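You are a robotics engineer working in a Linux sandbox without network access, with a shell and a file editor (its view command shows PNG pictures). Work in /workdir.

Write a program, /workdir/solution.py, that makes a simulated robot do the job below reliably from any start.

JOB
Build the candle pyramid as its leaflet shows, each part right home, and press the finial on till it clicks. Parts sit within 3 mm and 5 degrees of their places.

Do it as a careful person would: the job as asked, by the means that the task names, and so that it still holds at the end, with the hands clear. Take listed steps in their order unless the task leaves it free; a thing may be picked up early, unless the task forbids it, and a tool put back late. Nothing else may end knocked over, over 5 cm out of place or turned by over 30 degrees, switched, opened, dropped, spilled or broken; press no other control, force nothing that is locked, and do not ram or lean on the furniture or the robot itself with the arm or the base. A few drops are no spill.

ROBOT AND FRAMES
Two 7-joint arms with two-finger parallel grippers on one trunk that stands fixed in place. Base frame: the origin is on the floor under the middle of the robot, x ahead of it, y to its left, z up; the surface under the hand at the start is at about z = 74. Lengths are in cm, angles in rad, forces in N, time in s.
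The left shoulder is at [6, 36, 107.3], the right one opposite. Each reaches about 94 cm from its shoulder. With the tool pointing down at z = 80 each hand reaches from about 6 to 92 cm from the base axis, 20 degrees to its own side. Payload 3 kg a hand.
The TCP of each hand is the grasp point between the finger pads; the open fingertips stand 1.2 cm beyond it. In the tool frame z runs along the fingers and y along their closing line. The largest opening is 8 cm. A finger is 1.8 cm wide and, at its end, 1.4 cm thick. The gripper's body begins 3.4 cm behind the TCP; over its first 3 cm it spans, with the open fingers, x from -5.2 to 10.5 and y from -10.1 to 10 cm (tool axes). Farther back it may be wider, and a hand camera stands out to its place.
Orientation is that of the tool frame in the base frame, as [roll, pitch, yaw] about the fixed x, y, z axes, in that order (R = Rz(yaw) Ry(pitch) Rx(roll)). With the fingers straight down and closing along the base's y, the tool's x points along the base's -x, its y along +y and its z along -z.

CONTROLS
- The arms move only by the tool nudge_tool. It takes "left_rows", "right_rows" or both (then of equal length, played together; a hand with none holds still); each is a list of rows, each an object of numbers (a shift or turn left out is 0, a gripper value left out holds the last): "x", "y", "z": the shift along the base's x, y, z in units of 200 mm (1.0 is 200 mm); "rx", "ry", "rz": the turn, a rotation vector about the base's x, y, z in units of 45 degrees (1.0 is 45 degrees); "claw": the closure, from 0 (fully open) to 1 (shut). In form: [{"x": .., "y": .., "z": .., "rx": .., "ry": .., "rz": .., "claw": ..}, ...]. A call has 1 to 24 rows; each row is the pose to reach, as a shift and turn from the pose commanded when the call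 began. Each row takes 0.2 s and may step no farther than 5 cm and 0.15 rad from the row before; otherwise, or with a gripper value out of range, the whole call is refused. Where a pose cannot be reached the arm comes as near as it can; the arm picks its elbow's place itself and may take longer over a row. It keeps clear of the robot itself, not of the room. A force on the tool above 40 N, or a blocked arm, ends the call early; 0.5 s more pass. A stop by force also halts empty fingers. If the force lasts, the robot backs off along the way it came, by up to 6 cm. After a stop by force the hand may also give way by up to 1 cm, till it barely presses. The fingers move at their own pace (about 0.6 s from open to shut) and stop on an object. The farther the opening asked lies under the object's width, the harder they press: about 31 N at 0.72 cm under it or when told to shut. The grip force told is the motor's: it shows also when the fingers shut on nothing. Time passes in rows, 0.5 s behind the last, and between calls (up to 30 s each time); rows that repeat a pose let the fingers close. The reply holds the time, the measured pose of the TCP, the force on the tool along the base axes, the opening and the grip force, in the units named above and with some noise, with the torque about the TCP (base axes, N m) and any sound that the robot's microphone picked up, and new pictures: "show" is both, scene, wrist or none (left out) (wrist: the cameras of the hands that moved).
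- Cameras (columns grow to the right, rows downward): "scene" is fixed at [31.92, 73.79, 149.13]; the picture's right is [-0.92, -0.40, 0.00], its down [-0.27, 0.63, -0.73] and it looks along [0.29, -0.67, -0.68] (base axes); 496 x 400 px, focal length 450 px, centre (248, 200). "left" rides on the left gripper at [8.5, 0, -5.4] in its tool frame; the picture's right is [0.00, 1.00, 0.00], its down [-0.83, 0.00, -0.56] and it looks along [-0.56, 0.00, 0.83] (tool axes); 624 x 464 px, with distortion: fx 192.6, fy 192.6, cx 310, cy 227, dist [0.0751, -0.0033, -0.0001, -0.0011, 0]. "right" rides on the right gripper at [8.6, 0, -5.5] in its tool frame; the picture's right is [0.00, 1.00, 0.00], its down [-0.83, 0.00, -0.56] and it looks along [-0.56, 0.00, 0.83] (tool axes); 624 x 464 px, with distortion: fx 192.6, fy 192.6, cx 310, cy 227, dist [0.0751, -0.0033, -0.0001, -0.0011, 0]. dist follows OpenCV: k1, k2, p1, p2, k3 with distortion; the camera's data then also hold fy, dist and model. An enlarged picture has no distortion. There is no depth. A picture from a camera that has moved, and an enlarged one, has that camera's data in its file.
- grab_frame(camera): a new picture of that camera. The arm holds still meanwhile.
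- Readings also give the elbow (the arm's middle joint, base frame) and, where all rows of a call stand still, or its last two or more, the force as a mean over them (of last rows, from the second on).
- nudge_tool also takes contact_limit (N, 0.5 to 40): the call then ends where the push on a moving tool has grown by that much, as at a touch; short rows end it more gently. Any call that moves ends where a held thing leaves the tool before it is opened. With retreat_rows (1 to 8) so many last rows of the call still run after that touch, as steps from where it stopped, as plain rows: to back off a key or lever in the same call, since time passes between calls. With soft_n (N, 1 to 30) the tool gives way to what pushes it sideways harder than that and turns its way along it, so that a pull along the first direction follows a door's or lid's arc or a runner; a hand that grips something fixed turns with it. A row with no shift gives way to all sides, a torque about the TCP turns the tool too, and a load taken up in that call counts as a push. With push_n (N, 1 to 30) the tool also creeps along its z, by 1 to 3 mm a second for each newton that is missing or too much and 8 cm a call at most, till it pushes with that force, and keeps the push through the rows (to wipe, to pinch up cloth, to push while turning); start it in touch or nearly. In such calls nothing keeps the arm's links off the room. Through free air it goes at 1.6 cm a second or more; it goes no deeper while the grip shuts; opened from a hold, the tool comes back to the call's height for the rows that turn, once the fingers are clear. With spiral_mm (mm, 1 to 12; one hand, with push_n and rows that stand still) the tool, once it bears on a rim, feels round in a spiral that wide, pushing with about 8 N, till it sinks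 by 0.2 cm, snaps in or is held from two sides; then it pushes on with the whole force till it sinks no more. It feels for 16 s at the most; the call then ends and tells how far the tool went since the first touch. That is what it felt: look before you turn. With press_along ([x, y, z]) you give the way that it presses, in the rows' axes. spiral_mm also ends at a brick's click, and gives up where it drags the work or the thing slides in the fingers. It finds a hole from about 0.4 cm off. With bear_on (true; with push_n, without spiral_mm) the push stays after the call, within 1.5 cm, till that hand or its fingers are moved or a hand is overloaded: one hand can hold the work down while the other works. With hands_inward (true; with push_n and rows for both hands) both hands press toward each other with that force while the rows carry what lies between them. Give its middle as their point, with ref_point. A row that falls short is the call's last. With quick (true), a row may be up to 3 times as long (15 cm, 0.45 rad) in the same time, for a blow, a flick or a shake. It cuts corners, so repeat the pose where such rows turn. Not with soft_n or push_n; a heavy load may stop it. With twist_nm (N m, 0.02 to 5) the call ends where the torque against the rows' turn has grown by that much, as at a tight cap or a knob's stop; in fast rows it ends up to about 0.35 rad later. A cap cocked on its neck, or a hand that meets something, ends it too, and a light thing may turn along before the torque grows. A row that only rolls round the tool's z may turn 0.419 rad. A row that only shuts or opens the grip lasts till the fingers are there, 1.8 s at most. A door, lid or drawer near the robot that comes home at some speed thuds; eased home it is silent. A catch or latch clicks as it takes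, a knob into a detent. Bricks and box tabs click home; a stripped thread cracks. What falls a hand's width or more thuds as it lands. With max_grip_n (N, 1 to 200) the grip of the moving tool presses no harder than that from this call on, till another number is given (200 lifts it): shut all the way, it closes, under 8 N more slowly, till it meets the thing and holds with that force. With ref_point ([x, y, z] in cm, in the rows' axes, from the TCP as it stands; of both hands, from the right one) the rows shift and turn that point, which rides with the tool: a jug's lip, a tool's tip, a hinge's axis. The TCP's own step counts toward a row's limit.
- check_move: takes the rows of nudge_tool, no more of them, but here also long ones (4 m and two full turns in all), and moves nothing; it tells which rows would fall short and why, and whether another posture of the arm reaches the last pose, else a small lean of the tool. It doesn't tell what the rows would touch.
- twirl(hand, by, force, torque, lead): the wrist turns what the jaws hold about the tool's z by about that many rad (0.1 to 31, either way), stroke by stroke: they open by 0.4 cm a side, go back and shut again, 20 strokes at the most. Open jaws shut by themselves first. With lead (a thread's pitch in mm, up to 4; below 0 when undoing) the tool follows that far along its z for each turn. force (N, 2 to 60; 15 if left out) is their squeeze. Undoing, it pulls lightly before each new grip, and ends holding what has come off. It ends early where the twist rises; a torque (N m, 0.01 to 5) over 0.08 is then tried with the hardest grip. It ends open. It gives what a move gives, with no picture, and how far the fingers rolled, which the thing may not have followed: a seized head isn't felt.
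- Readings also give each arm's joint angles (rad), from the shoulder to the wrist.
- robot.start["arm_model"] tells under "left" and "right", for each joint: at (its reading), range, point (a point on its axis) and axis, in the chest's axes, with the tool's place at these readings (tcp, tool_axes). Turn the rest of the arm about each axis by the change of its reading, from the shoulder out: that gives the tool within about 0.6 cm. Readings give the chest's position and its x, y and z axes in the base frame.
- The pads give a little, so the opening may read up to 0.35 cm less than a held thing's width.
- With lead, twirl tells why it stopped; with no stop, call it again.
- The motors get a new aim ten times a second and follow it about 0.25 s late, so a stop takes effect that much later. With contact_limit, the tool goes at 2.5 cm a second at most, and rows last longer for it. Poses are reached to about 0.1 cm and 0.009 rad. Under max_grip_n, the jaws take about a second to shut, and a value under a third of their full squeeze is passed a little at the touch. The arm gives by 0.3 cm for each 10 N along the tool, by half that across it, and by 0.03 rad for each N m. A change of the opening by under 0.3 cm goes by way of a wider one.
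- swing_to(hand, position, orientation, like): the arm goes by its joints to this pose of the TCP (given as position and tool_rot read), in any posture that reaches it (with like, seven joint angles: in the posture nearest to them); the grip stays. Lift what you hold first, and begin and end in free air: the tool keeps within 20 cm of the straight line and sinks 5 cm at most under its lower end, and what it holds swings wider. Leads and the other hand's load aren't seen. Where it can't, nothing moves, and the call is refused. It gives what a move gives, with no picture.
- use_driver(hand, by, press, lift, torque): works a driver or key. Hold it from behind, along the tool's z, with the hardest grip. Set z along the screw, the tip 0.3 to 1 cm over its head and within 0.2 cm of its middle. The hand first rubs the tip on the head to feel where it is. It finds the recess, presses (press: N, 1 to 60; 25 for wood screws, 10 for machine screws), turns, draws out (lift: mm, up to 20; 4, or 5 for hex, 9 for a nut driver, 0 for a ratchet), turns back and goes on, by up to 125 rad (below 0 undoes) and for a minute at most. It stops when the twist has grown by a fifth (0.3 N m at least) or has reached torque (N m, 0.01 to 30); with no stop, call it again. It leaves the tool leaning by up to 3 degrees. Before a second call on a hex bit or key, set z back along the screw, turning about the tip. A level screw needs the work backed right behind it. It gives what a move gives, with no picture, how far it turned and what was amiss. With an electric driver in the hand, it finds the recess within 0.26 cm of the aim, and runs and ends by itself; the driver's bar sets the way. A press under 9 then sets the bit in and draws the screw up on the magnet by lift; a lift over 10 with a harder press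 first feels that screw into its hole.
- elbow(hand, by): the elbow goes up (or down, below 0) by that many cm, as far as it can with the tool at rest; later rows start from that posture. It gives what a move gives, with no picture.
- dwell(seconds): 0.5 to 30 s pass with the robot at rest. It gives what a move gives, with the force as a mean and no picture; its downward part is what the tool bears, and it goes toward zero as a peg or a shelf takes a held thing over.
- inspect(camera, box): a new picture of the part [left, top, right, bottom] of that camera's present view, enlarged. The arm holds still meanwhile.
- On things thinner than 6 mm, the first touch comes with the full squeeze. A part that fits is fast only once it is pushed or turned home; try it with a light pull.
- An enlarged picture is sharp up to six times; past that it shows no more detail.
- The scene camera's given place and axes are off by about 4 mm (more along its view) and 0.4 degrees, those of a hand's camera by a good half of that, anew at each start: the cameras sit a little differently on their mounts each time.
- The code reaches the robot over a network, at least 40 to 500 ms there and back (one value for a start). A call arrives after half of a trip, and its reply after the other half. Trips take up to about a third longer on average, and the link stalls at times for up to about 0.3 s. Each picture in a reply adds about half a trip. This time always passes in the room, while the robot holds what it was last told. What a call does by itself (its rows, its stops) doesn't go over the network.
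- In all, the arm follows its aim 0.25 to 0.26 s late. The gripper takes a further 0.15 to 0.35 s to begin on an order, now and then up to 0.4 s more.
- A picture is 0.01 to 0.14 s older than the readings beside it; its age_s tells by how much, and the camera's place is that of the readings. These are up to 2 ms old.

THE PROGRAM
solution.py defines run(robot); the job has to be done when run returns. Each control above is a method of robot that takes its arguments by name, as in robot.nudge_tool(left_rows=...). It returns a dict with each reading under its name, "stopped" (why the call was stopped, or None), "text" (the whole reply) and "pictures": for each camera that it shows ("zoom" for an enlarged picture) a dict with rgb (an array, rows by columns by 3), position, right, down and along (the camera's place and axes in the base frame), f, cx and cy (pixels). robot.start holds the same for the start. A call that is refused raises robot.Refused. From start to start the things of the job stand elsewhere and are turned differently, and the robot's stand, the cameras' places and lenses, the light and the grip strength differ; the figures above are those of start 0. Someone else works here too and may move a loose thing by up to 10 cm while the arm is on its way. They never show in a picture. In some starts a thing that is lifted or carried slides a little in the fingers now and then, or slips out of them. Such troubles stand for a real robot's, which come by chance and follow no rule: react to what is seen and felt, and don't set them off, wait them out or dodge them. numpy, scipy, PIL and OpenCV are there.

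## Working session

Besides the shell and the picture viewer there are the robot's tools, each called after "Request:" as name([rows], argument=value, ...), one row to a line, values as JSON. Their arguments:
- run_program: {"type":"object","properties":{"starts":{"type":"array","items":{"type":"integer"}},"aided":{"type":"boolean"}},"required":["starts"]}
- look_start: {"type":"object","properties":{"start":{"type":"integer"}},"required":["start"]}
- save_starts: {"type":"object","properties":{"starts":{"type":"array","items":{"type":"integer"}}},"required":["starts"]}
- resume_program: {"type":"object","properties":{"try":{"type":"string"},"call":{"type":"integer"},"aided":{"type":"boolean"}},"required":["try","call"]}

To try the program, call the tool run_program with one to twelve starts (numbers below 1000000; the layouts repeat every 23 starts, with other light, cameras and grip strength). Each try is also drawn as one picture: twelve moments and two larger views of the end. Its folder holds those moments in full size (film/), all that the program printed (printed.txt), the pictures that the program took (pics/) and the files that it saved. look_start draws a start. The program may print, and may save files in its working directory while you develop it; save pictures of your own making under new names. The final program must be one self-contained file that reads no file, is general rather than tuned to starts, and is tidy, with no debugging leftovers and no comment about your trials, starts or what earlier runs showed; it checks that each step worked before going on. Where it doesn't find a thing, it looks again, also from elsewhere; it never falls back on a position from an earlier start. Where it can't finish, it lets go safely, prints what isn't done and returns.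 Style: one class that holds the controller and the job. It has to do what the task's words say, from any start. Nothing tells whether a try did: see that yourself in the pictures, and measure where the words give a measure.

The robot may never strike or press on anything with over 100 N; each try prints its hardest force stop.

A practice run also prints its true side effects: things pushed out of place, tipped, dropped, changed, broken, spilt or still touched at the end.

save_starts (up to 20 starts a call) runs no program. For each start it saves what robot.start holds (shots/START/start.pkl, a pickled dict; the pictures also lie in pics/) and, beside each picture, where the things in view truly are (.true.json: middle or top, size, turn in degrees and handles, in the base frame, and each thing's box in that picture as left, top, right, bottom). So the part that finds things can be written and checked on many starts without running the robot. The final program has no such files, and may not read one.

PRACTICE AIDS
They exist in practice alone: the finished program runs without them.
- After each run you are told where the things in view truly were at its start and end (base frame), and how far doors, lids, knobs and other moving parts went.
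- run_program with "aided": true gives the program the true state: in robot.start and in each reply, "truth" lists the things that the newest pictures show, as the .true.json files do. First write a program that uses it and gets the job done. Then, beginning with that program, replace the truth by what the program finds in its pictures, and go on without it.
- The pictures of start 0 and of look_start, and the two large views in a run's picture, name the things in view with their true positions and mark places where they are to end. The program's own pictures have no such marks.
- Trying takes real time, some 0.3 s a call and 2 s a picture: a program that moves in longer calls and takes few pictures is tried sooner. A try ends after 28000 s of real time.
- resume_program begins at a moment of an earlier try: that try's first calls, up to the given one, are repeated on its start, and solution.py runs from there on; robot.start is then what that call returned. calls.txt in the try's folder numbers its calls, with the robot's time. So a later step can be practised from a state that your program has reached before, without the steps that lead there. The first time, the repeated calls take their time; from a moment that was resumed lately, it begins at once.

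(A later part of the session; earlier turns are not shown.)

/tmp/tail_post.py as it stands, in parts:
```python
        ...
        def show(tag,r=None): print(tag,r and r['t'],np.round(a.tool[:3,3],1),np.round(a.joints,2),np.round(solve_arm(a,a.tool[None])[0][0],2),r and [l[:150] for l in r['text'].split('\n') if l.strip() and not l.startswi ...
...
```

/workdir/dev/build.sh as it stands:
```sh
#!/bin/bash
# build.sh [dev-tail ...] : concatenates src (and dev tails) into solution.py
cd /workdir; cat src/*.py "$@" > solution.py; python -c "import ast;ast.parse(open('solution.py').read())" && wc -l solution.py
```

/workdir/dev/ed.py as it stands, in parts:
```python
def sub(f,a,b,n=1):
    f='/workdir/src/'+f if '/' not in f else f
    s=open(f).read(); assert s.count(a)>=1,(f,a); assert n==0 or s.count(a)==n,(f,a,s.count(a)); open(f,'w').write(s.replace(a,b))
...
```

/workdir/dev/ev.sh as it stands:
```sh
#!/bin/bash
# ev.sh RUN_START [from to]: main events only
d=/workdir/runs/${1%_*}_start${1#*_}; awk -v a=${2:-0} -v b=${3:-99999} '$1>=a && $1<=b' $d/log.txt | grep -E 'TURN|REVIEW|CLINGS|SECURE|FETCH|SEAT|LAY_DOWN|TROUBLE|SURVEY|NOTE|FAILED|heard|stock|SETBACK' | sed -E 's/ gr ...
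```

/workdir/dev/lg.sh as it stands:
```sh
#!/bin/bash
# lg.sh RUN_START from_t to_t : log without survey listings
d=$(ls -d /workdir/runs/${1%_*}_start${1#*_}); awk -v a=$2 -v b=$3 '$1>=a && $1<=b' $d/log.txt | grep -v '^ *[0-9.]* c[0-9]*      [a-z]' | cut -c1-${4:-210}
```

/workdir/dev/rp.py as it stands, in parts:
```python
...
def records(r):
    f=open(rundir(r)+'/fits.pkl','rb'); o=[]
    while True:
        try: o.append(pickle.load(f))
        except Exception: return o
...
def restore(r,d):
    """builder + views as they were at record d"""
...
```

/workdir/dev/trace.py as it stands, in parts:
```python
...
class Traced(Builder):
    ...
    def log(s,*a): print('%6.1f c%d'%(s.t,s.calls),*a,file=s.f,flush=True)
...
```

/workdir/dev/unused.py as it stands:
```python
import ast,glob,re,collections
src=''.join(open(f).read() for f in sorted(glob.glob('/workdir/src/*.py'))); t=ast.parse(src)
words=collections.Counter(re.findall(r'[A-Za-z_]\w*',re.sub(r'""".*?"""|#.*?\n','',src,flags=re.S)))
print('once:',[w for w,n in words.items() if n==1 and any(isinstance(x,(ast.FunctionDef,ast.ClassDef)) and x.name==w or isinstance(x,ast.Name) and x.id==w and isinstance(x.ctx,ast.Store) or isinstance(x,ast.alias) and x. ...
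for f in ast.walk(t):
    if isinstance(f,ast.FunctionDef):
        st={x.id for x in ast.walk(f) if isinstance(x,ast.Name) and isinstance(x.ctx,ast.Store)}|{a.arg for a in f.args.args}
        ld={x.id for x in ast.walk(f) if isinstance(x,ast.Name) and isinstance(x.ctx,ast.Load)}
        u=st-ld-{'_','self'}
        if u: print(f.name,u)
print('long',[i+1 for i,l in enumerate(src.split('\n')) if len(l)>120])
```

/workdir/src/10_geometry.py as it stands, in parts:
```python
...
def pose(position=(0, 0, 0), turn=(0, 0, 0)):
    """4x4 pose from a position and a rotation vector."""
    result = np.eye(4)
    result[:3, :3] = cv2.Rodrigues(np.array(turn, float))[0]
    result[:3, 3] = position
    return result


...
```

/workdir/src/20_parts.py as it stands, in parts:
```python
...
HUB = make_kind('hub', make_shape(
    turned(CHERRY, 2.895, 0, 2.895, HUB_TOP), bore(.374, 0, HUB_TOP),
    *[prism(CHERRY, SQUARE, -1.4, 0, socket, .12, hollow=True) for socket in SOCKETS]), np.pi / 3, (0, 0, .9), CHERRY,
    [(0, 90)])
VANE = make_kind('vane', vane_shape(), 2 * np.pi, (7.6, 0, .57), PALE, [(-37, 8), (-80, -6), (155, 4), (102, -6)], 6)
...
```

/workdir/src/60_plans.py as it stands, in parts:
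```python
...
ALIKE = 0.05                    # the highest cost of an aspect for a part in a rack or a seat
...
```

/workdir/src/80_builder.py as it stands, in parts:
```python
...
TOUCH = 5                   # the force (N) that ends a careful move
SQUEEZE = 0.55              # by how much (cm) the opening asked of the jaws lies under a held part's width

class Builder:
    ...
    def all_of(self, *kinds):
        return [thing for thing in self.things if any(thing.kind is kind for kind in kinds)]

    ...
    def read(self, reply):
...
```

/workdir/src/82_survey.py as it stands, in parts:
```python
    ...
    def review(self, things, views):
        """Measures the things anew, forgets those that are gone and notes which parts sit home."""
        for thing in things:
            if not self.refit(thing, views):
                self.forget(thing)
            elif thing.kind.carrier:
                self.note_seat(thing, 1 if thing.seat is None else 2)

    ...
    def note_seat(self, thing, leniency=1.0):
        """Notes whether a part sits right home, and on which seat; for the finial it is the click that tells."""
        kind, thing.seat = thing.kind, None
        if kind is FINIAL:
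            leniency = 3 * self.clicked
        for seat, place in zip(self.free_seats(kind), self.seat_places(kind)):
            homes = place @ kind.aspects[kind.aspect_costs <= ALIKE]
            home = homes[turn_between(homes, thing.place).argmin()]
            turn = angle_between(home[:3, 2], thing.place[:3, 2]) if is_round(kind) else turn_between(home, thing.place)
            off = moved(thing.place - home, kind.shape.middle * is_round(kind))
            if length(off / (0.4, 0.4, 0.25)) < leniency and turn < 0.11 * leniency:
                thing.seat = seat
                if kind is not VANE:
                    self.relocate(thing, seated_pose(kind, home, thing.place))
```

View /workdir/runs/034_start201/film.png

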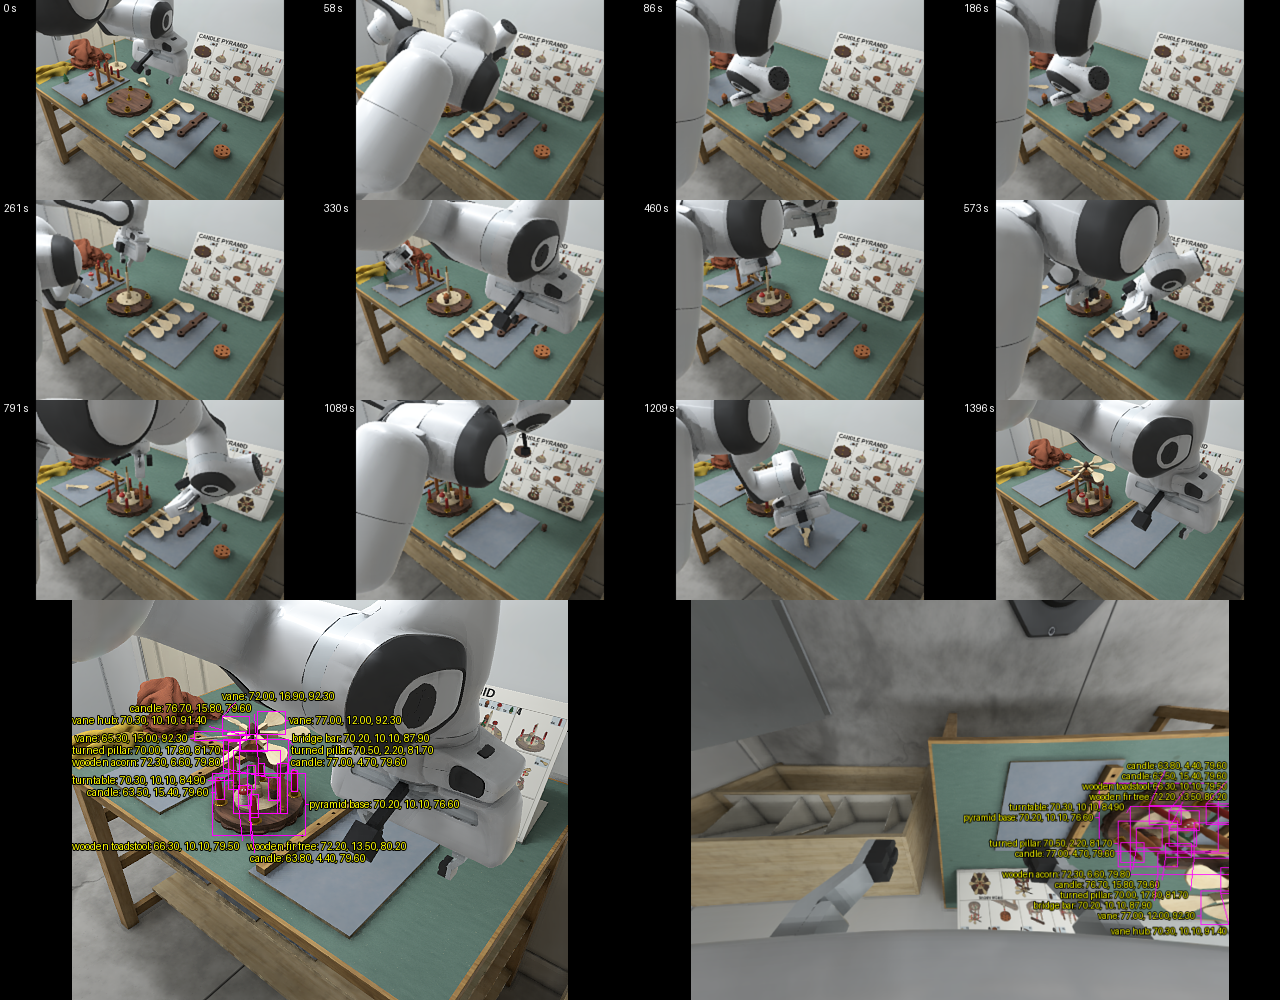

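```bash
cd /workdir && rm -rf bak/src_034 && cp -r src bak/src_034; for s in 196 197 200 204 206; do echo "=== $s"; dev/ev.sh 032_$s | grep -B5 -A8 SETBACK | cut -c1-150 | head -36; done
```

```text
=== 196
 275.5 FETCH acorn left cost 4.7 seat 0  goal (73.21 9.35 77.20 | 0.0 -0.0 -104.9)
 299.6 SEAT acorn left cost 1.5 seat 0  goal (73.21 9.35 77.20 | 0.0 -0.0 -104.9)
 336.6   NOTE acorn 0 off [-0.05 -0.03  0.06] 0.7 deg
 336.6 FETCH candle left cost 9.4 seat None aside goal (63.75 47.50 74.87 | 0.0 0.0 -90.0)
 383.9 TROUBLE ('something is in the way of the candle')
 383.9 SETBACK ('something is in the way of the candle') 
 386.4 SURVEY
 436.4 REVIEW
 436.4 stock#85 missing []
 454.6 FETCH candle left cost 10.5 seat None aside goal (63.75 47.50 74.85 | 0.0 0.0 -120.0)
 500.7 LAY_DOWN candle left cost 6.0 seat None aside goal (63.75 47.50 74.85 | 0.0 0.0 -135.0)
 523.3 FETCH pillar left cost 14.1 seat None aside goal (75.59 -17.50 75.75 | 0.0 -90.0 0.0)
 573.7 LAY_DOWN pillar left cost 11.4 seat None aside goal (75.59 -17.50 75.75 | -0.0 -90.0 0.0)
 600.8 TURN turntable left -90 cost 15.1
=== 197
 911.6 SEAT hub right cost 0.0 seat 0  goal (65.41 -3.80 90.39 | -0.2 0.0 -165.4)
 939.3   NOTE hub 0 off [0.11 0.04 0.02] 0.6 deg
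 939.3 FETCH vane right cost 4.6 seat 3  goal (67.33 -3.16 92.21 | -0.0 -0.3 14.5)
 947.3   fit#173 vane loose FAILED ['0.00/0.05', '0.28/0.34', '0.01/0.13', '0.12/0.13', '0.20/0.27', '0.00/0.03', '0.20/0.27', '0.
 947.3 TROUBLE ('the vane is not where it was expected')
 947.3 SETBACK ('the vane is not where it was expected') 
 950.4 SURVEY
 989.2 REVIEW
 989.2 stock#197 missing []
 989.2 FETCH vane right cost 4.4 seat 2  goal (66.80 -5.04 92.11 | -0.0 0.0 -45.4)
1018.0 SEAT vane right cost 0.0 seat 3  goal (67.33 -3.11 92.11 | 0.0 0.0 14.6)
1041.3   NOTE vane 3 off [0. 0. 0.] 0.0 deg
1041.3 FETCH vane right cost 1.8 seat 0  goal (63.55 -4.22 92.33 | -0.1 -1.7 -162.8)
1057.0 SEAT vane right cost 1.2 seat 0  goal (63.55 -4.22 92.33 | -0.1 -1.7 -162.8)
=== 200
 713.2 FETCH hub left cost 0.9 seat 0  goal (64.33 6.37 90.52 | 0.0 -0.1 20.0)
 739.0 SEAT hub left cost 0.0 seat 0  goal (64.33 6.37 90.52 | -0.1 0.0 155.0)
 771.9   NOTE hub 0 off [ 0.03 -0.   -0.03] 0.2 deg
 771.9 FETCH vane right cost 2.9 seat 1  goal (62.60 5.37 92.34 | -0.1 0.1 -152.2)
 790.6 TROUBLE ('the fingers did not get a good hold of the vane')
 790.6 SETBACK ('the fingers did not get a good hold of the vane') 
 795.4 SURVEY
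 840.2 REVIEW
 840.2 stock#175 missing []
 840.2 FETCH vane left cost 4.3 seat 4  goal (66.18 7.29 92.25 | -0.0 -0.0 27.8)
 869.5 SEAT vane left cost 1.2 seat 4  goal (66.18 7.29 92.25 | -0.0 -0.0 27.8)
 897.9   NOTE vane 4 off [0. 0. 0.] 0.0 deg
 897.9 FETCH vane right cost 1.8 seat 1  goal (62.62 5.49 92.40 | 0.4 -1.4 -152.8)
 915.4 SEAT vane right cost 1.2 seat 1  goal (62.62 5.49 92.40 | 0.4 -1.4 -152.8)
=== 204
 182.9 SEAT turntable left cost 0.0 seat 0  goal (67.22 3.71 76.44 | 0.1 0.1 -39.5)
 212.8   NOTE turntable 0 off [-0.04  0.02  0.02] 0.1 deg
 212.8 FETCH acorn left cost 5.2 seat 0  goal (63.45 2.27 77.26 | -0.1 0.0 -159.3)
 230.9   fit#40 acorn loose FAILED ['0.00/0.01', '0.00/0.07', '0.00/0.01'] sh 0.5 d [0. 0. 0.] [-0.  0.  0.] (58.20 35.32 75.06 | 
 230.9 TROUBLE ('the acorn is not where it was expected')
 230.9 SETBACK ('the acorn is not where it was expected') 
 236.8 SURVEY
 287.6 REVIEW
 287.6 stock#64 missing []
 305.1 FETCH toadstool left cost 6.2 seat 0  goal (67.86 7.65 77.23 | -0.0 0.0 -99.4)
 339.9 SEAT toadstool left cost 1.3 seat 0  goal (67.86 7.65 77.23 | -0.0 0.0 -99.4)
 369.0   NOTE toadstool 0 off [ 0.02 -0.04  0.05] 0.1 deg
 369.0 TURN turntable right 90 cost 9.4
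 408.9 FETCH fir tree left cost 6.6 seat 0  goal (69.82 6.70 77.20 | -0.0 0.1 -130.0)
=== 206
 838.6 REVIEW
 838.6 FETCH vane right cost 1.8 seat 3  goal (65.34 6.48 92.39 | -0.0 0.1 135.7)
 865.9 SEAT vane right cost 0.0 seat 0  goal (68.20 3.69 92.40 | 0.0 -0.1 -44.3)
 872.8   fit#170 hub seated FAILED ['0.05/0.11'] sh 2.0 d [ 0. -0.  0.] [ 0.  -0.  -2.7] (66.77 5.08 90.59 | 0.0 -0.1 -47.0)
 872.8 TROUBLE ('the hub is not where it was expected')
 872.8 SETBACK ('the hub is not where it was expected') 
 872.8 LAY_DOWN vane right cost 11.8 seat None aside goal (50.28 -40.21 75.25 | -16.0 8.0 -45.0)
 884.0    heard: thud
 889.8   CLINGS vane [0.28 0.38 0.18]
 892.7   CLINGS vane [0.25 0.36 0.17]
 895.6   CLINGS vane [0.22 0.35 0.16]
 901.2 SURVEY
 940.5 REVIEW
 940.5   fit#187 hub seated FAILED ['0.00/0.11'] sh 3.6 d [-0. -0.  0.] [-0.  -0.  -0.7] (66.81 5.10 90.53 | -0.0 0.0 -47.8)
```

```bash
cd /workdir && dev/ev.sh 032_206 760 1400 | cut -c1-170 | head -70; dev/lg.sh 032_206 800 905 190 | head -90
```

```text
 761.4 SEAT hub right cost 0.0 seat 0  goal (66.85 5.12 90.63 | 0.1 0.1 -44.4)
 783.6   NOTE hub 0 off [ 0.05  0.02 -0.01] 0.1 deg
 783.6 FETCH vane right cost 4.8 seat 0  goal (68.20 3.69 92.40 | 0.0 -0.1 -44.3)
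 804.6 SEAT vane right cost 1.2 seat 0  goal (68.20 3.69 92.40 | 0.0 -0.1 -44.3)
 824.0   NOTE vane None off [0. 0. 0.] 0.0 deg
 838.6 REVIEW
 838.6 FETCH vane right cost 1.8 seat 3  goal (65.34 6.48 92.39 | -0.0 0.1 135.7)
 865.9 SEAT vane right cost 0.0 seat 0  goal (68.20 3.69 92.40 | 0.0 -0.1 -44.3)
 872.8   fit#170 hub seated FAILED ['0.05/0.11'] sh 2.0 d [ 0. -0.  0.] [ 0.  -0.  -2.7] (66.77 5.08 90.59 | 0.0 -0.1 -47.0)
 872.8 TROUBLE ('the hub is not where it was expected')
 872.8 SETBACK ('the hub is not where it was expected') 
 872.8 LAY_DOWN vane right cost 11.8 seat None aside goal (50.28 -40.21 75.25 | -16.0 8.0 -45.0)
 884.0    heard: thud
 889.8   CLINGS vane [0.28 0.38 0.18]
 892.7   CLINGS vane [0.25 0.36 0.17]
 895.6   CLINGS vane [0.22 0.35 0.16]
 901.2 SURVEY
 940.5 REVIEW
 940.5   fit#187 hub seated FAILED ['0.00/0.11'] sh 3.6 d [-0. -0.  0.] [-0.  -0.  -0.7] (66.81 5.10 90.53 | -0.0 0.0 -47.8)
 940.5 stock#194 missing []
 940.5 FETCH hub right cost 0.2 seat 0  goal (66.81 5.10 90.53 | 0.0 -0.0 137.2)
 968.7 SEAT hub right cost 0.0 seat 0  goal (66.81 5.10 90.53 | -0.0 0.0 32.2)
 996.2   NOTE hub 0 off [-0.01  0.03 -0.04] 0.3 deg
 996.2 FETCH vane left cost 3.2 seat 5  goal (68.56 4.20 92.47 | 0.1 0.2 -27.8)
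1013.7 SEAT vane left cost 4.0 seat 0  goal (68.48 6.20 92.47 | 0.3 -0.0 32.2)
1043.9   NOTE vane 0 off [0. 0. 0.] 0.0 deg
1043.9 FETCH vane left cost 1.8 seat 3  goal (65.10 4.07 92.48 | 0.0 -0.8 -147.7)
1062.6 SEAT vane left cost 1.2 seat 5  goal (68.56 4.21 92.44 | -0.7 0.4 -27.7)
1083.8   NOTE vane 5 off [0. 0. 0.] 0.0 deg
1083.8 FETCH vane right cost 4.5 seat 3  goal (65.14 4.00 92.56 | -1.3 -1.1 -147.4)
1108.6 SEAT vane right cost 1.2 seat 3  goal (65.14 4.00 92.56 | -1.3 -1.1 -147.4)
1137.4   NOTE vane 3 off [0. 0. 0.] 0.0 deg
1137.4 FETCH vane left cost 2.8 seat 4  goal (66.92 3.10 92.44 | -1.9 0.5 -88.7)
1163.0 SEAT vane left cost 1.4 seat 2  goal (65.12 6.06 92.52 | 0.5 -1.9 151.3)
1185.2   NOTE vane 2 off [0. 0. 0.] 0.0 deg
1185.2 FETCH vane right cost 4.2 seat 4  goal (66.76 3.11 92.53 | -0.2 0.3 -88.5)
1201.0 SEAT vane right cost 1.2 seat 4  goal (66.76 3.11 92.53 | -0.2 0.3 -88.5)
1231.0   NOTE vane 4 off [0. 0. 0.] 0.0 deg
1231.0 FETCH vane right cost 5.5 seat 1  goal (66.74 7.01 92.54 | -0.2 -1.2 91.0)
1250.1 SEAT vane right cost 4.0 seat 1  goal (66.74 7.01 92.54 | -0.2 -1.2 91.0)
1275.1   NOTE vane 1 off [0. 0. 0.] 0.0 deg
1275.1 FETCH finial left cost 17.3 seat None  goal (58.30 -20.00 76.03 | 180.0 -90.0 0.0)
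1304.1 LAY_DOWN finial left cost 10.3 seat None  goal (58.30 -20.00 76.03 | 180.0 -90.0 0.0)
1317.5   CLINGS finial [0.14 0.48 0.07]
1323.8 FETCH finial right cost 5.3 seat 0  goal (66.78 5.11 92.47 | 1.5 0.1 0.7)
1350.1 SEAT finial right cost 2.5 seat 0  goal (66.78 5.11 92.47 | 1.5 0.1 0.7)
1368.4    heard: snap TOUCH 13 
1373.2   NOTE finial 0 off [ 0.02 -0.01 -0.03] 0.0 deg
1383.9 REVIEW
 802.8 c453    cmd r 2 {} (47.79 -1.71 76.17 | -164.0 -18.8 -81.3) F [-0.5, -0.9, 3.0] w 1.12 29.0
 804.6 c455   fit#156 vane held OK ['0.70/0.74'] sh 0.8 d [-0.03  0.02  0.34] [ 0.1 -0.7 -0.2] (48.62 -4.00 78.84 | -15.9 7.3 101.7)
 804.6 c455 SEAT vane right cost 1.2 seat 0  grip (2.26 0.06 1.05 | 179.3 -11.9 -179.6) skew 0.00 asp | 0.0 0.0 0.0) goal (68.20 3.69 92.40 | 0.0 -0.1 -44.3) cpu 213
 810.6 c456    travel right (69.88 2.13 98.30 | 179.2 -11.9 136.4) [ 0.6  0.8 -0.2  1.2  0.3  1.3  1.1] planned [0.4 0.8 0.1 1.2 0.2 1.3 1.2]
 810.6 c456    post left True [-1. 34.  9.] [-0.2  0.3  0.   1.8  1.1  1.5 -2.2]
 810.6 c458   fit#157 vane held OK ['0.60/0.62'] sh 1.3 d [ 0.04  0.03 -0.07] [1.  0.1 0.2] (68.26 3.69 97.17 | 0.7 0.8 -43.8)
 810.6 c460   spin hub -0.3
 810.6 c460   fit#158 hub seated OK ['0.68/0.71'] sh 2.0 d [-0.02 -0.03 -0.04] [-0.  -0.1 -0. ] (66.75 5.06 90.55 | 0.0 -0.1 -44.3)
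 812.3 c461    bring () rest [ 0.01  0.02 -0.01] 0.3 deg
 814.0 c462    bring () rest [ 0.01  0.01 -0.03] 0.4 deg
 814.0 c464   spin hub -0.3
 814.0 c464   fit#159 hub seated OK ['0.68/0.70'] sh 2.0 d [0.01 0.02 0.01] [ 0. -0.  0.] (66.76 5.08 90.56 | 0.1 -0.1 -44.3)
 814.0 c464   fit#160 vane held OK ['0.55/0.58', '0.55/0.58', '0.22/0.26', '0.16/0.18'] sh 1.0 d [ 0.   -0.01  0.03] [-0.   0.3 -0.2] (68.19 3.66 94.25 | -0.3 -0.0 -44.8)
 814.0 c464    reg [-0.08 -0.06 -0.  ]
 816.0 c465    bring () rest [-0.06  0.04  0.01] 0.8 deg
 819.7 c466    cmd r 14 {'contact_limit': 5} (69.85 2.07 93.50 | -179.9 -10.9 135.4) F [-0.1, -0.2, 0.5] w 1.11 29.2 TOUCH 14 
 819.7 c466    bring (0.14, inf) rest [ 0.01 -0.01  0.33] 0.8 deg
 819.7 c468   fit#161 vane held OK ['0.55/0.60'] sh 1.0 d [ 0.02 -0.04 -0.06] [ 0.1 -0.4  0.2] (68.22 3.62 92.35 | -0.1 -0.1 -44.7)
 821.0 c469    cmd r 2 {} (69.84 2.07 93.49 | -179.9 -10.9 135.4) F [0.1, 0.0, 0.3] w 2.31 0.0
 821.0 c470   free vane [0.56 0.24 0.2 ]
 824.0 c473   spin hub 2.3
 824.0 c473   fit#162 hub seated OK ['0.57/0.60'] sh 1.5 d [-0.04 -0.02  0.01] [1.6 0.8 0.4] (66.71 5.06 90.59 | 0.6 1.7 -43.9)
 824.0 c473   fit#163 vane loose OK ['0.41/0.44', '0.06/0.09', '0.00/0.00', '0.21/0.23', '0.03/0.06', '0.26/0.32'] sh 1.5 d [-0.04 -0.21 -0.05] [-6.3  7.8  0.6] (68.14 3.41 92.28 | -9.4 3.0 
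 824.0 c473   NOTE vane None off [0. 0. 0.] 0.0 deg
 824.0 c473    post left True [-0. 32.  9.] [-0.2  0.3  0.   1.8  1.1  1.5 -2.2]
 830.2 c476    straighten right 21.0 [ 1.   0.  -0.4  2.2 -0.8  0.6  1.3] [ 1.   0.  -0.4  2.2 -0.8  0.6  1.3]
 830.2 c476    travel right (57.57 -3.92 108.02 | 180.0 36.3 173.8) [ 1.   0.  -0.4  2.2 -0.8  0.6  1.3] planned [ 0.5  0.   0.1  2.2 -0.8  0.6  1.3]
 830.2 c476    post right True [-19.  -8.  14.] [ 1.   0.  -0.4  2.2 -0.8  0.6  1.3]
 833.2 c478    travel left (78.60 10.19 108.03 | -179.8 36.3 73.7) [ 0.2  0.9  0.   0.8  0.6  1.5 -1.7] planned [ 0.1  0.9  0.1  0.8  0.5  1.5 -1.7]
 833.2 c478    post left True [15. 15. 14.] [ 0.2  0.9  0.   0.8  0.6  1.5 -1.7]
 838.6 c480    travel right (73.74 -12.12 115.53 | -179.6 51.2 -66.8) [ 0.1  0.7  0.   1.   0.9  1.7 -1.8] planned [ 0.   0.7  0.1  1.   0.8  1.7 -1.8]
 838.6 c480    post right True [ 11. -26.  19.] [ 0.1  0.7  0.   1.   0.9  1.7 -1.8]
 838.6 c481 REVIEW
 838.6 c481   spin hub -0.3
 838.6 c481   fit#164 hub seated OK ['0.58/0.62'] sh 4.3 d [ 0.01  0.03 -0.  ] [ 0.5  0.9 -0.4] (66.73 5.09 90.59 | 0.3 2.7 -44.3)
 838.6 c481   fit#165 vane loose OK ['0.39/0.43', '0.04/0.08', '0.00/0.00', '0.55/0.57', '0.02/0.05', '0.00/0.00'] sh 3.4 d [0.15 0.17 0.11] [ 9.3 -4.  -1.7] (68.29 3.58 92.39 | 0.2 6.6 -44.
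 838.6 c481 FETCH vane right cost 1.8 seat 3  grip (2.18 0.00 1.32 | 180.0 -6.0 180.0) skew 0.00 asp | 0.0 0.0 0.0) goal (65.34 6.48 92.39 | -0.0 0.1 135.7) cpu 225
 849.3 c482    travel left (45.99 41.92 106.14 | -179.7 0.2 -179.8) [ 0.1 -0.4 -0.2  2.5 -0.1  1.  -0.1] planned [-0.1 -0.4 -0.   2.5 -0.   1.  -0.1]
 856.2 c484    straighten right 4.4 [ 0.8  0.8 -0.5  1.1  0.6  1.4  1.1] [ 0.7  0.8 -0.3  1.1  0.5  1.4  1.1]
 856.2 c484    travel right (70.02 1.95 100.53 | 179.7 -13.0 135.5) [ 0.7  0.8 -0.3  1.1  0.5  1.4  1.1] planned [0.4 0.8 0.1 1.1 0.2 1.3 1.2]
 856.2 c484    travel right (70.02 1.95 100.53 | 179.7 -13.0 135.5) [ 0.7  0.8 -0.3  1.1  0.5  1.4  1.1] planned [0.4 0.8 0.1 1.1 0.2 1.3 1.2]
 856.2 c485   fit#166 vane loose OK ['0.72/0.75', '0.05/0.06', '0.00/0.00'] sh 1.1 d [-0.1  -0.02 -0.02] [-0.8 -0.6  0.5] (68.19 3.57 92.37 | 0.1 5.6 -44.1)
 859.6 c488   fit#167 vane loose OK ['0.74/0.77', '0.06/0.07', '0.00/0.00'] sh 0.9 d [-0.04  0.07  0.1 ] [ 0.5  0.  -0.1] (68.15 3.64 92.47 | 0.4 6.0 -44.1)
 864.2 c491    cmd r 2 {} (69.78 2.01 93.57 | 179.5 -12.0 136.1) F [0.8, -0.1, 0.5] w 1.13 23.0
 865.9 c493   fit#168 vane held OK ['0.60/0.68'] sh 0.8 d [-0.  0.  0.] [-0.1 -0.1 -0.3] (68.13 3.70 96.04 | 0.5 5.8 -44.3)
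 865.9 c493 SEAT vane right cost 0.0 seat 0  grip (2.19 0.01 1.32 | -179.9 -6.2 -179.7) skew 0.00 asp | 0.0 0.0 0.0) goal (68.20 3.69 92.40 | 0.0 -0.1 -44.3) cpu 226
 868.7 c495    straighten right 0.0 [ 0.7  0.8 -0.4  1.2  0.4  1.3  1.1] [ 0.5  0.7 -0.   1.2  0.1  1.2  1.2]
 868.7 c495    travel right (69.78 2.16 98.63 | -179.9 -6.5 135.8) [ 0.5  0.7 -0.   1.2  0.1  1.2  1.2] planned [0.5 0.7 0.1 1.2 0.1 1.2 1.3]
 872.8 c496    travel left (81.35 23.78 109.02 | -180.0 50.3 96.0) [ 0.   0.7 -0.1  1.2  1.   1.4 -1.8] planned [-0.1  0.7  0.1  1.2  0.8  1.3 -1.7]
 872.8 c496    post left True [12. 30. 12.] [ 0.   0.7 -0.1  1.2  1.   1.4 -1.8]
 872.8 c498   fit#169 vane held OK ['0.47/0.56', '0.47/0.55', '0.17/0.30', '0.22/0.31'] sh 1.3 d [ 0.1  -0.14 -0.1 ] [-0.  -0.1  0.2] (68.29 3.58 97.19 | 0.1 0.2 -44.3)
 872.8 c500   spin hub -2.7
 872.8 c500   fit#170 hub seated FAILED ['0.05/0.11'] sh 2.0 d [ 0. -0.  0.] [ 0.  -0.  -2.7] (66.77 5.08 90.59 | 0.0 -0.1 -47.0)
 872.8 c500 TROUBLE RuntimeError('the hub is not where it was expected')
 872.8 c500 SETBACK RuntimeError('the hub is not where it was expected') 
 872.8 c500 LAY_DOWN vane right cost 11.8 seat None aside grip (2.03 0.04 1.42 | -179.8 -6.3 -179.8) skew 0.00 asp | 0.0 0.0 0.0) goal (50.28 -40.21 75.25 | -16.0 8.0 -45.0) cpu 233
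 884.0 c501    cmd r 24 {} (52.17 -41.43 79.41 | -163.2 -13.8 133.1) F [1.1, 0.6, 0.9] w 1.13 23.3 heard: thud
 884.0 c501    travel right (52.17 -41.43 79.41 | -163.2 -13.8 133.1) [ 0.1  0.4 -0.2  2.2  0.   0.8  0.7] planned [-0.1  0.4 -0.   2.2 -0.1  0.8  0.7]
 884.0 c502   fit#171 vane held OK ['0.16/0.29', '0.51/0.57', '0.15/0.26', '0.09/0.16'] sh 0.8 d [ 0.39 -0.38  0.02] [10.8 12.5 -4.4] (50.71 -40.56 78.37 | -18.4 24.1 -50.3)
 884.0 c502 SET_DOWN vane
 885.6 c503    travel right (52.14 -41.39 81.31 | -163.2 -13.9 133.0) [ 0.1  0.4 -0.2  2.2  0.   0.9  0.7] planned [-0.1  0.4 -0.   2.2 -0.1  0.9  0.7]
 888.6 c504    cmd r 15 {'contact_limit': 5} (52.19 -41.45 76.36 | -163.2 -13.5 133.1) F [0.2, -0.4, 0.8] w 1.13 23.5 TOUCH 13 
 889.8 c505    cmd r 2 {} (52.19 -41.45 76.35 | -163.1 -14.0 133.0) F [0.0, 0.7, -0.2] w 2.34 0.1
 889.8 c506   CLINGS vane [0.28 0.38 0.18]
 891.5 c507    cmd r 2 {} (52.22 -41.42 76.43 | -163.1 -14.0 133.0) F [-0.3, 0.2, 2.9] w 1.1 28.3
 892.7 c508    cmd r 2 {} (52.23 -41.44 76.32 | -163.5 -13.7 133.1) F [0.6, 0.1, -0.1] w 2.31 0.0
 892.7 c509   CLINGS vane [0.25 0.36 0.17]
 894.2 c510    cmd r 2 {} (52.23 -41.46 76.39 | -163.4 -13.6 133.1) F [-1.4, -1.0, 2.2] w 1.1 28.3
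 895.6 c511    cmd r 2 {} (52.24 -41.44 76.27 | -163.4 -13.6 133.1) F [0.0, -0.1, 0.1] w 2.32 0.1
 895.6 c512   CLINGS vane [0.22 0.35 0.16]
 897.1 c513    cmd r 2 {} (52.21 -41.41 76.36 | -163.2 -13.9 133.1) F [1.1, -0.9, 0.7] w 1.12 27.8
 898.4 c514    cmd r 2 {} (52.21 -41.42 76.36 | -163.2 -13.9 133.1) F [0.9, -0.3, 0.2] w 2.33 0.0
 901.2 c515 SURVEY
 904.0 c516    travel left (51.27 19.68 107.15 | 179.5 0.2 128.5) [ 0.4 -0.2 -0.1  2.3 -0.   1.  -0.5] planned [ 0.3 -0.2  0.   2.3  0.   1.  -0.6]
```

```bash
cd /workdir && for d in runs/029_start* runs/03[0-2]_start*; do r=$(basename $d | sed 's/_start/_/'); dev/ev.sh $r | awk -v r=$r '/NOTE .* None/ && $3!="finial" {n=4; print "== " r " " $0; next} n>0 {print "      " $0; n--}' ; done | cut -c1-140 | head -120
```

```text
== 029_166 1502.7   NOTE vane None off [0. 0. 0.] 0.0 deg
      1519.6 REVIEW
      1519.6 SETBACK ('no grip brings the vane home') 
      1519.6 SURVEY
      1576.8 REVIEW
== 029_166 1576.8   NOTE vane None off [0. 0. 0.] 0.0 deg
      1576.8 SETBACK ('no grip brings the vane home') 
      1576.8 SURVEY
      1633.7 REVIEW
      1633.7 stock#342 missing []
== 029_166 1633.7   NOTE vane None off [0. 0. 0.] 0.0 deg
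      1633.7 SETBACK ('no grip brings the vane home') 
== 029_172 1147.6   NOTE vane None off [0. 0. 0.] 0.0 deg
      1160.7 REVIEW
      1160.7 FETCH vane right cost 2.1 seat 1  goal (64.88 -5.28 92.20 | -0.1 0.2 -109.9)
      1178.1 SEAT vane right cost 1.2 seat 1  goal (64.88 -5.28 92.20 | -0.1 0.2 -109.9)
      1202.5   NOTE vane 1 off [0. 0. 0.] 0.0 deg
== 032_201 1437.6   NOTE fir tree None off [0. 0. 0.] 0.0 deg
      1480.9 SETBACK ('no turntable is in sight') 
      1480.9 SURVEY
      1513.3   fit#259 base loose FAILED ['0.08/0.16', '0.18/0.31', '0.07/0.14'] sh 2.2 d [0. 0. 0.] [-0. -0.  0.] (62.68 10.52 73.99 | 
      1543.2 REVIEW
== 032_206  824.0   NOTE vane None off [0. 0. 0.] 0.0 deg
       838.6 REVIEW
       838.6 FETCH vane right cost 1.8 seat 3  goal (65.34 6.48 92.39 | -0.0 0.1 135.7)
       865.9 SEAT vane right cost 0.0 seat 0  goal (68.20 3.69 92.40 | 0.0 -0.1 -44.3)
       872.8   fit#170 hub seated FAILED ['0.05/0.11'] sh 2.0 d [ 0. -0.  0.] [ 0.  -0.  -2.7] (66.77 5.08 90.59 | 0.0 -0.1 -47.0)
```

```bash
cd /workdir && python - <<'EOF'
import glob,re,numpy as np
rows=[]
for d in sorted(glob.glob('runs/029_start*')+glob.glob('runs/03[0-2]_start*')):
    L=open(d+'/log.txt').read().split('\n'); k=0
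    for i,l in enumerate(L):
        if 'NOTE vane' in l and 'vane loose' in L[i-1] and 'hub seated' in L[i-2]:
            g=lambda s:[float(x) for x in re.findall(r'-?\d+\.\d+',s[s.rindex('('):])]
            v,h=g(L[i-1]),g(L[i-2]); rows.append((k,v[3],v[4],v[2]-h[2],np.hypot(h[3],h[4]),'None' in l)); k+=1
r=np.array(rows)
for k in range(6):
    s=r[r[:,0]==k]; print(k,len(s),'roll sd %.1f max %.1f'%(s[:,1].std(),abs(s[:,1]).max()),'pitch',np.percentile(s[:,2],[0,10,50,90,100]).round(1),'dz',np.percentile(s[:,3],[0,50,100]).round(2),'hub tilt',np.percentile(s[:,4],[50,90,100]).round(1),s[:,5].sum())
EOF
dev/lg.sh 029_172 1140 1162 190 | grep -E 'fit|NOTE'; grep -n "VANE = " -A12 src/20_parts.py | head -40
```

```text
0 47 roll sd 1.6 max 9.4 pitch [3.  4.9 5.5 5.9 6.3] dz [1.69 1.78 1.87] hub tilt [1.7 2.2 2.2] 1.0
1 47 roll sd 1.6 max 3.4 pitch [2.  3.3 4.5 5.3 5.8] dz [1.74 1.83 1.9 ] hub tilt [1.6 2.2 2.6] 1.0
2 47 roll sd 1.5 max 3.9 pitch [1.9 2.4 4.6 5.6 6.1] dz [1.71 1.8  1.92] hub tilt [1.5 2.2 2.7] 0.0
3 47 roll sd 1.3 max 3.6 pitch [0.2 1.1 4.7 5.6 6.1] dz [1.72 1.82 1.99] hub tilt [1.7 2.5 2.9] 0.0
4 47 roll sd 1.6 max 3.1 pitch [1.6 2.1 4.2 5.2 5.9] dz [1.7  1.8  1.99] hub tilt [1.8 2.4 2.9] 0.0
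5 46 roll sd 6.7 max 45.8 pitch [2.3 2.8 3.2 3.6 8. ] dz [-12.01   1.82   1.9 ] hub tilt [0.8 1.9 2.6] 1.0
1142.9 c621   fit#215 vane held OK ['0.58/0.68'] sh 1.0 d [ 0.03 -0.03  0.01] [-0.2  0.1  0. ] (63.88 -3.56 92.29 | 0.6 -2.1 -170.0)
1147.6 c626   fit#216 hub seated OK ['0.30/0.41'] sh 1.5 d [ 0.03 -0.03 -0.  ] [ 0.  -0.   9.5] (65.63 -3.25 90.42 | -0.1 -2.2 -160.0)
1147.6 c626   fit#217 vane loose OK ['0.34/0.41', '0.06/0.09', '0.00/0.00', '0.56/0.59', '0.03/0.04', '0.00/0.00'] sh 1.5 d [-0.29  0.33  0.02] [  1.8  -5.9 -10.1] (63.53 -3.58 92.32 | -0.3 
1147.6 c626   NOTE vane None off [0. 0. 0.] 0.0 deg
1160.7 c634   fit#218 hub seated OK ['0.45/0.55'] sh 3.9 d [-0.12 -0.08  0.02] [ 0.5 -2.  -9.9] (65.51 -3.33 90.44 | -0.0 -0.2 -169.9)
1160.7 c634   fit#219 vane loose OK ['0.62/0.65', '0.04/0.08', '0.00/0.00'] sh 4.4 d [-0.05 -0.06 -0.02] [-0.5  0.5  0.1] (63.48 -3.64 92.30 | 0.1 3.4 -170.0)
109:VANE = make_kind('vane', vane_shape(), 2 * np.pi, (7.6, 0, .57), PALE, [(-37, 8), (-80, -6), (155, 4), (102, -6)], 6)
110-FINIAL = make_kind('finial', make_shape(
111-    turned(WALNUT, 1.1, 0, 1.09, .43, .8, .7, 1.11, 1.5, 1.08, 2.41, .68, 2.88, .18, 3.41), bore(.39, 0, 1)), 0,
112-    (0, 0, 1.7), WALNUT, [(0, 90)])
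113-CANDLE_TRAY = make_kind('candle tray', tray_shape(((10.5, 13.5), (-11, 11), 2.4), ((-3, 7.5), (-9.5, -6.5), 2.4)),
114-                        2 * np.pi, (0, 0, TRAY_TOP), FELT)
115-VANE_TRAY = make_kind('vane tray', tray_shape(((-15, 15), (8.8, 11.2), 2.72)), 2 * np.pi, (0, 0, TRAY_TOP), FELT)
116-LEAFLET = make_kind('leaflet', make_shape(
117-    prism(PAPER, [(0, 0), (19.8, 0), (12.5, 27.3), (-.2, .5)], -21, 21, ACROSS_Y, .6)), 2 * np.pi, (1, 0, 4), PAPER)
118-
119-# What tells how a thing is turned, and where the racks hold parts.
120-TURNTABLE.key = detail(TURNTABLE.shape, lambda p: (np.abs(length(p[:, :2]) - 4) < .4) & (p[:, 2] > DISC_TOP / 2))
121-HUB.key = detail(HUB.shape, lambda p: (np.abs(length(p[:, :2]) - 2) < .6) & (p[:, 2] > HUB_TOP / 2))
```

```bash
cd /workdir && export OMP_NUM_THREADS=1 && grep -n "^def pose" -A6 src/10_geometry.py && cat > /tmp/e.py <<'EOF'
exec(open('/workdir/dev/ed.py').read())
sub('82_survey.py', '''            homes = place @ kind.aspects[kind.aspect_costs <= ALIKE]
''', '''            homes = place @ pose(turn=(0, SAG * (kind is VANE), 0)) @ kind.aspects[kind.aspect_costs <= ALIKE]
''')
sub('80_builder.py', '''SQUEEZE = 0.55 ''', '''SAG = 0.05                  # how far (rad) a vane hangs down by the play of its peg
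SQUEEZE = 0.55 ''')
EOF
python /tmp/e.py; python dev/unused.py; cat > /tmp/t.py <<'EOF'
exec(open('/workdir/dev/rp.py').read().split("if __name__")[0])
R=records('032_206'); b,vs=restore('032_206',R[164]); hub=b.all_of(HUB)[0]; v=b.things[R[165]['thing']]
b.review([hub,v],vs); print(hub.seat,v.seat,show(v.place))
EOF
python /tmp/t.py; dev/lg.sh 032_196 336 390 190 | tail -12; dev/lg.sh 032_200 771 796 190 | tail -12;  dev/lg.sh 032_197 939 951 250 | tail -5
```

```text
5:def pose(position=(0, 0, 0), turn=(0, 0, 0)):
6-    """4x4 pose from a position and a rotation vector."""
7-    result = np.eye(4)
8-    result[:3, :3] = cv2.Rodrigues(np.array(turn, float))[0]
9-    result[:3, 3] = position
10-    return result
11-
once: ['SimpleNamespace', 'inv', '__init__', 'run']
long []
0 0 (68.29 3.58 92.39 | 0.2 6.6 -44.6)
 336.6 c149   NOTE acorn 0 off [-0.05 -0.03  0.06] 0.7 deg
 336.6 c149 FETCH candle left cost 9.4 seat None aside grip (-0.00 0.00 5.95 | 180.0 0.0 180.0) skew 0.00 asp | 0.0 0.0 -45.0) goal (63.75 47.50 74.87 | 0.0 0.0 -90.0) cpu 149
 371.3 c150    travel left (86.10 34.53 93.27 | -179.7 -0.3 136.8) [-0.   1.1  0.1  0.6 -0.1  1.4 -0.7] planned [-0.   1.1  0.1  0.6 -0.1  1.4 -0.7]
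 371.3 c151   fit#60 candle loose OK ['0.52/0.64', '0.45/0.51', '0.47/0.52'] sh 0.6 d [-0.12  0.13 -0.07] [ 2.1  2.3 -0. ] (85.98 34.57 74.84 | 2.4 2.5 1.9)
 378.0 c153    cmd l 19 {'contact_limit': 5} (85.80 34.25 84.12 | 179.9 -3.4 136.9) F [0.3, 0.2, 0.1] w 3.05 0.2 left hand out of reach, approached as far as the arm can: row 19 (row 19: the
 378.0 c154   fit#61 candle loose OK ['0.59/0.68'] sh 0.7 d [ 0.04 -0.06  0.01] [-0.4 -0.2  1.6] (86.02 34.52 74.85 | 2.0 2.3 3.5)
 381.4 c156    cmd l 11 {'contact_limit': 5} (85.90 34.36 83.84 | -179.9 -2.9 138.3) F [0.5, -0.5, -0.6] w 3.05 0.0 left hand out of reach, approached as far as the arm can: row 2 (row 2: th
 382.6 c157    cmd l 9 {'contact_limit': 5} (86.02 34.25 83.26 | 179.7 -2.6 138.3) F [-0.6, -0.2, -0.2] w 3.05 0.0 left hand out of reach, approached as far as the arm can: row 2 (row 2: the
 383.9 c158    cmd l 6 {'contact_limit': 5} (85.88 34.42 82.44 | -179.9 -2.8 138.3) F [0.1, -0.6, 0.1] w 3.05 0.0 left hand out of reach, approached as far as the arm can: row 2 (row 2: the 
 383.9 c158 TROUBLE RuntimeError('something is in the way of the candle')
 383.9 c158 SETBACK RuntimeError('something is in the way of the candle') 
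 386.4 c159 SURVEY
 771.9 c437   fit#149 hub loose OK ['0.55/0.75'] sh 2.0 d [ 0.03 -0.   -0.03] [-0.2 -0.   0.2] (64.39 6.30 90.52 | -0.0 0.1 147.8)
 771.9 c437   NOTE hub 0 off [ 0.03 -0.   -0.03] 0.2 deg
 771.9 c437 FETCH vane right cost 2.9 seat 1  grip (2.18 0.00 1.32 | 180.0 -6.0 180.0) skew 0.00 asp | 15.0 0.0 0.0) goal (62.60 5.37 92.34 | -0.1 0.1 -152.2) cpu 181
 780.0 c439    straighten right 2.0 [ 0.7  0.2 -0.3  2.5 -1.5  0.3  0. ] [ 0.7  0.2 -0.3  2.5 -1.5  0.3  0. ]
 780.0 c439    travel right (47.32 -16.44 84.06 | -154.8 -17.9 -78.4) [ 0.7  0.2 -0.3  2.5 -1.5  0.3  0. ] planned [ 0.4  0.2  0.   2.5 -1.5  0.4  0. ]
 780.0 c440   fit#150 vane loose OK ['0.69/0.76', '0.04/0.06', '0.61/0.78'] sh 0.9 d [-0.04  0.05 -0.06] [0.6 0.4 0.2] (48.52 -18.51 76.07 | -39.3 11.8 104.5)
 783.6 c443   fit#151 vane loose OK ['0.64/0.70', '0.07/0.10', '0.44/0.63'] sh 1.0 d [0.01 0.01 0.01] [ 0.2 -1.3  0.2] (48.53 -18.49 76.08 | -40.6 11.9 104.4)
 789.1 c446    cmd r 2 {} (47.09 -16.31 77.19 | -153.7 -17.2 -78.2) F [0.1, 0.4, -0.1] w 0.68 0.1 stopped in row 2 (right hand): the held thing left the tool; the commanded pose is now the m
 790.6 c447    cmd r 2 {} (47.08 -16.31 77.19 | -153.7 -17.2 -78.2) F [0.3, 0.5, -0.2] w 2.29 0.1
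 790.6 c447 TROUBLE RuntimeError('the fingers did not get a good hold of the vane')
 790.6 c447 SETBACK RuntimeError('the fingers did not get a good hold of the vane') 
 795.4 c449 SURVEY
 947.3 c521    travel right (46.40 -11.63 83.08 | -164.3 -13.3 -117.4) [ 0.5  0.3  0.1  2.4 -0.7  0.6  0.1] planned [ 0.5  0.3  0.1  2.4 -0.6  0.6  0. ]
 947.3 c522   fit#173 vane loose FAILED ['0.00/0.05', '0.28/0.34', '0.01/0.13', '0.12/0.13', '0.20/0.27', '0.00/0.03', '0.20/0.27', '0.07/0.20', '0.03/0.13'] sh 1.1 d [0. 0. 0.] [0. 0. 0.] (45.83 -13.83 75.17 | -36.4 7.9 64.1)
 947.3 c522 TROUBLE RuntimeError('the vane is not where it was expected')
 947.3 c522 SETBACK RuntimeError('the vane is not where it was expected') 
 950.4 c523 SURVEY
```

```bash
cd /workdir && dev/build.sh dev/trace.py && rm -rf bak/src_035 && cp -r src bak/src_035
```

```text
2444 solution.py
```

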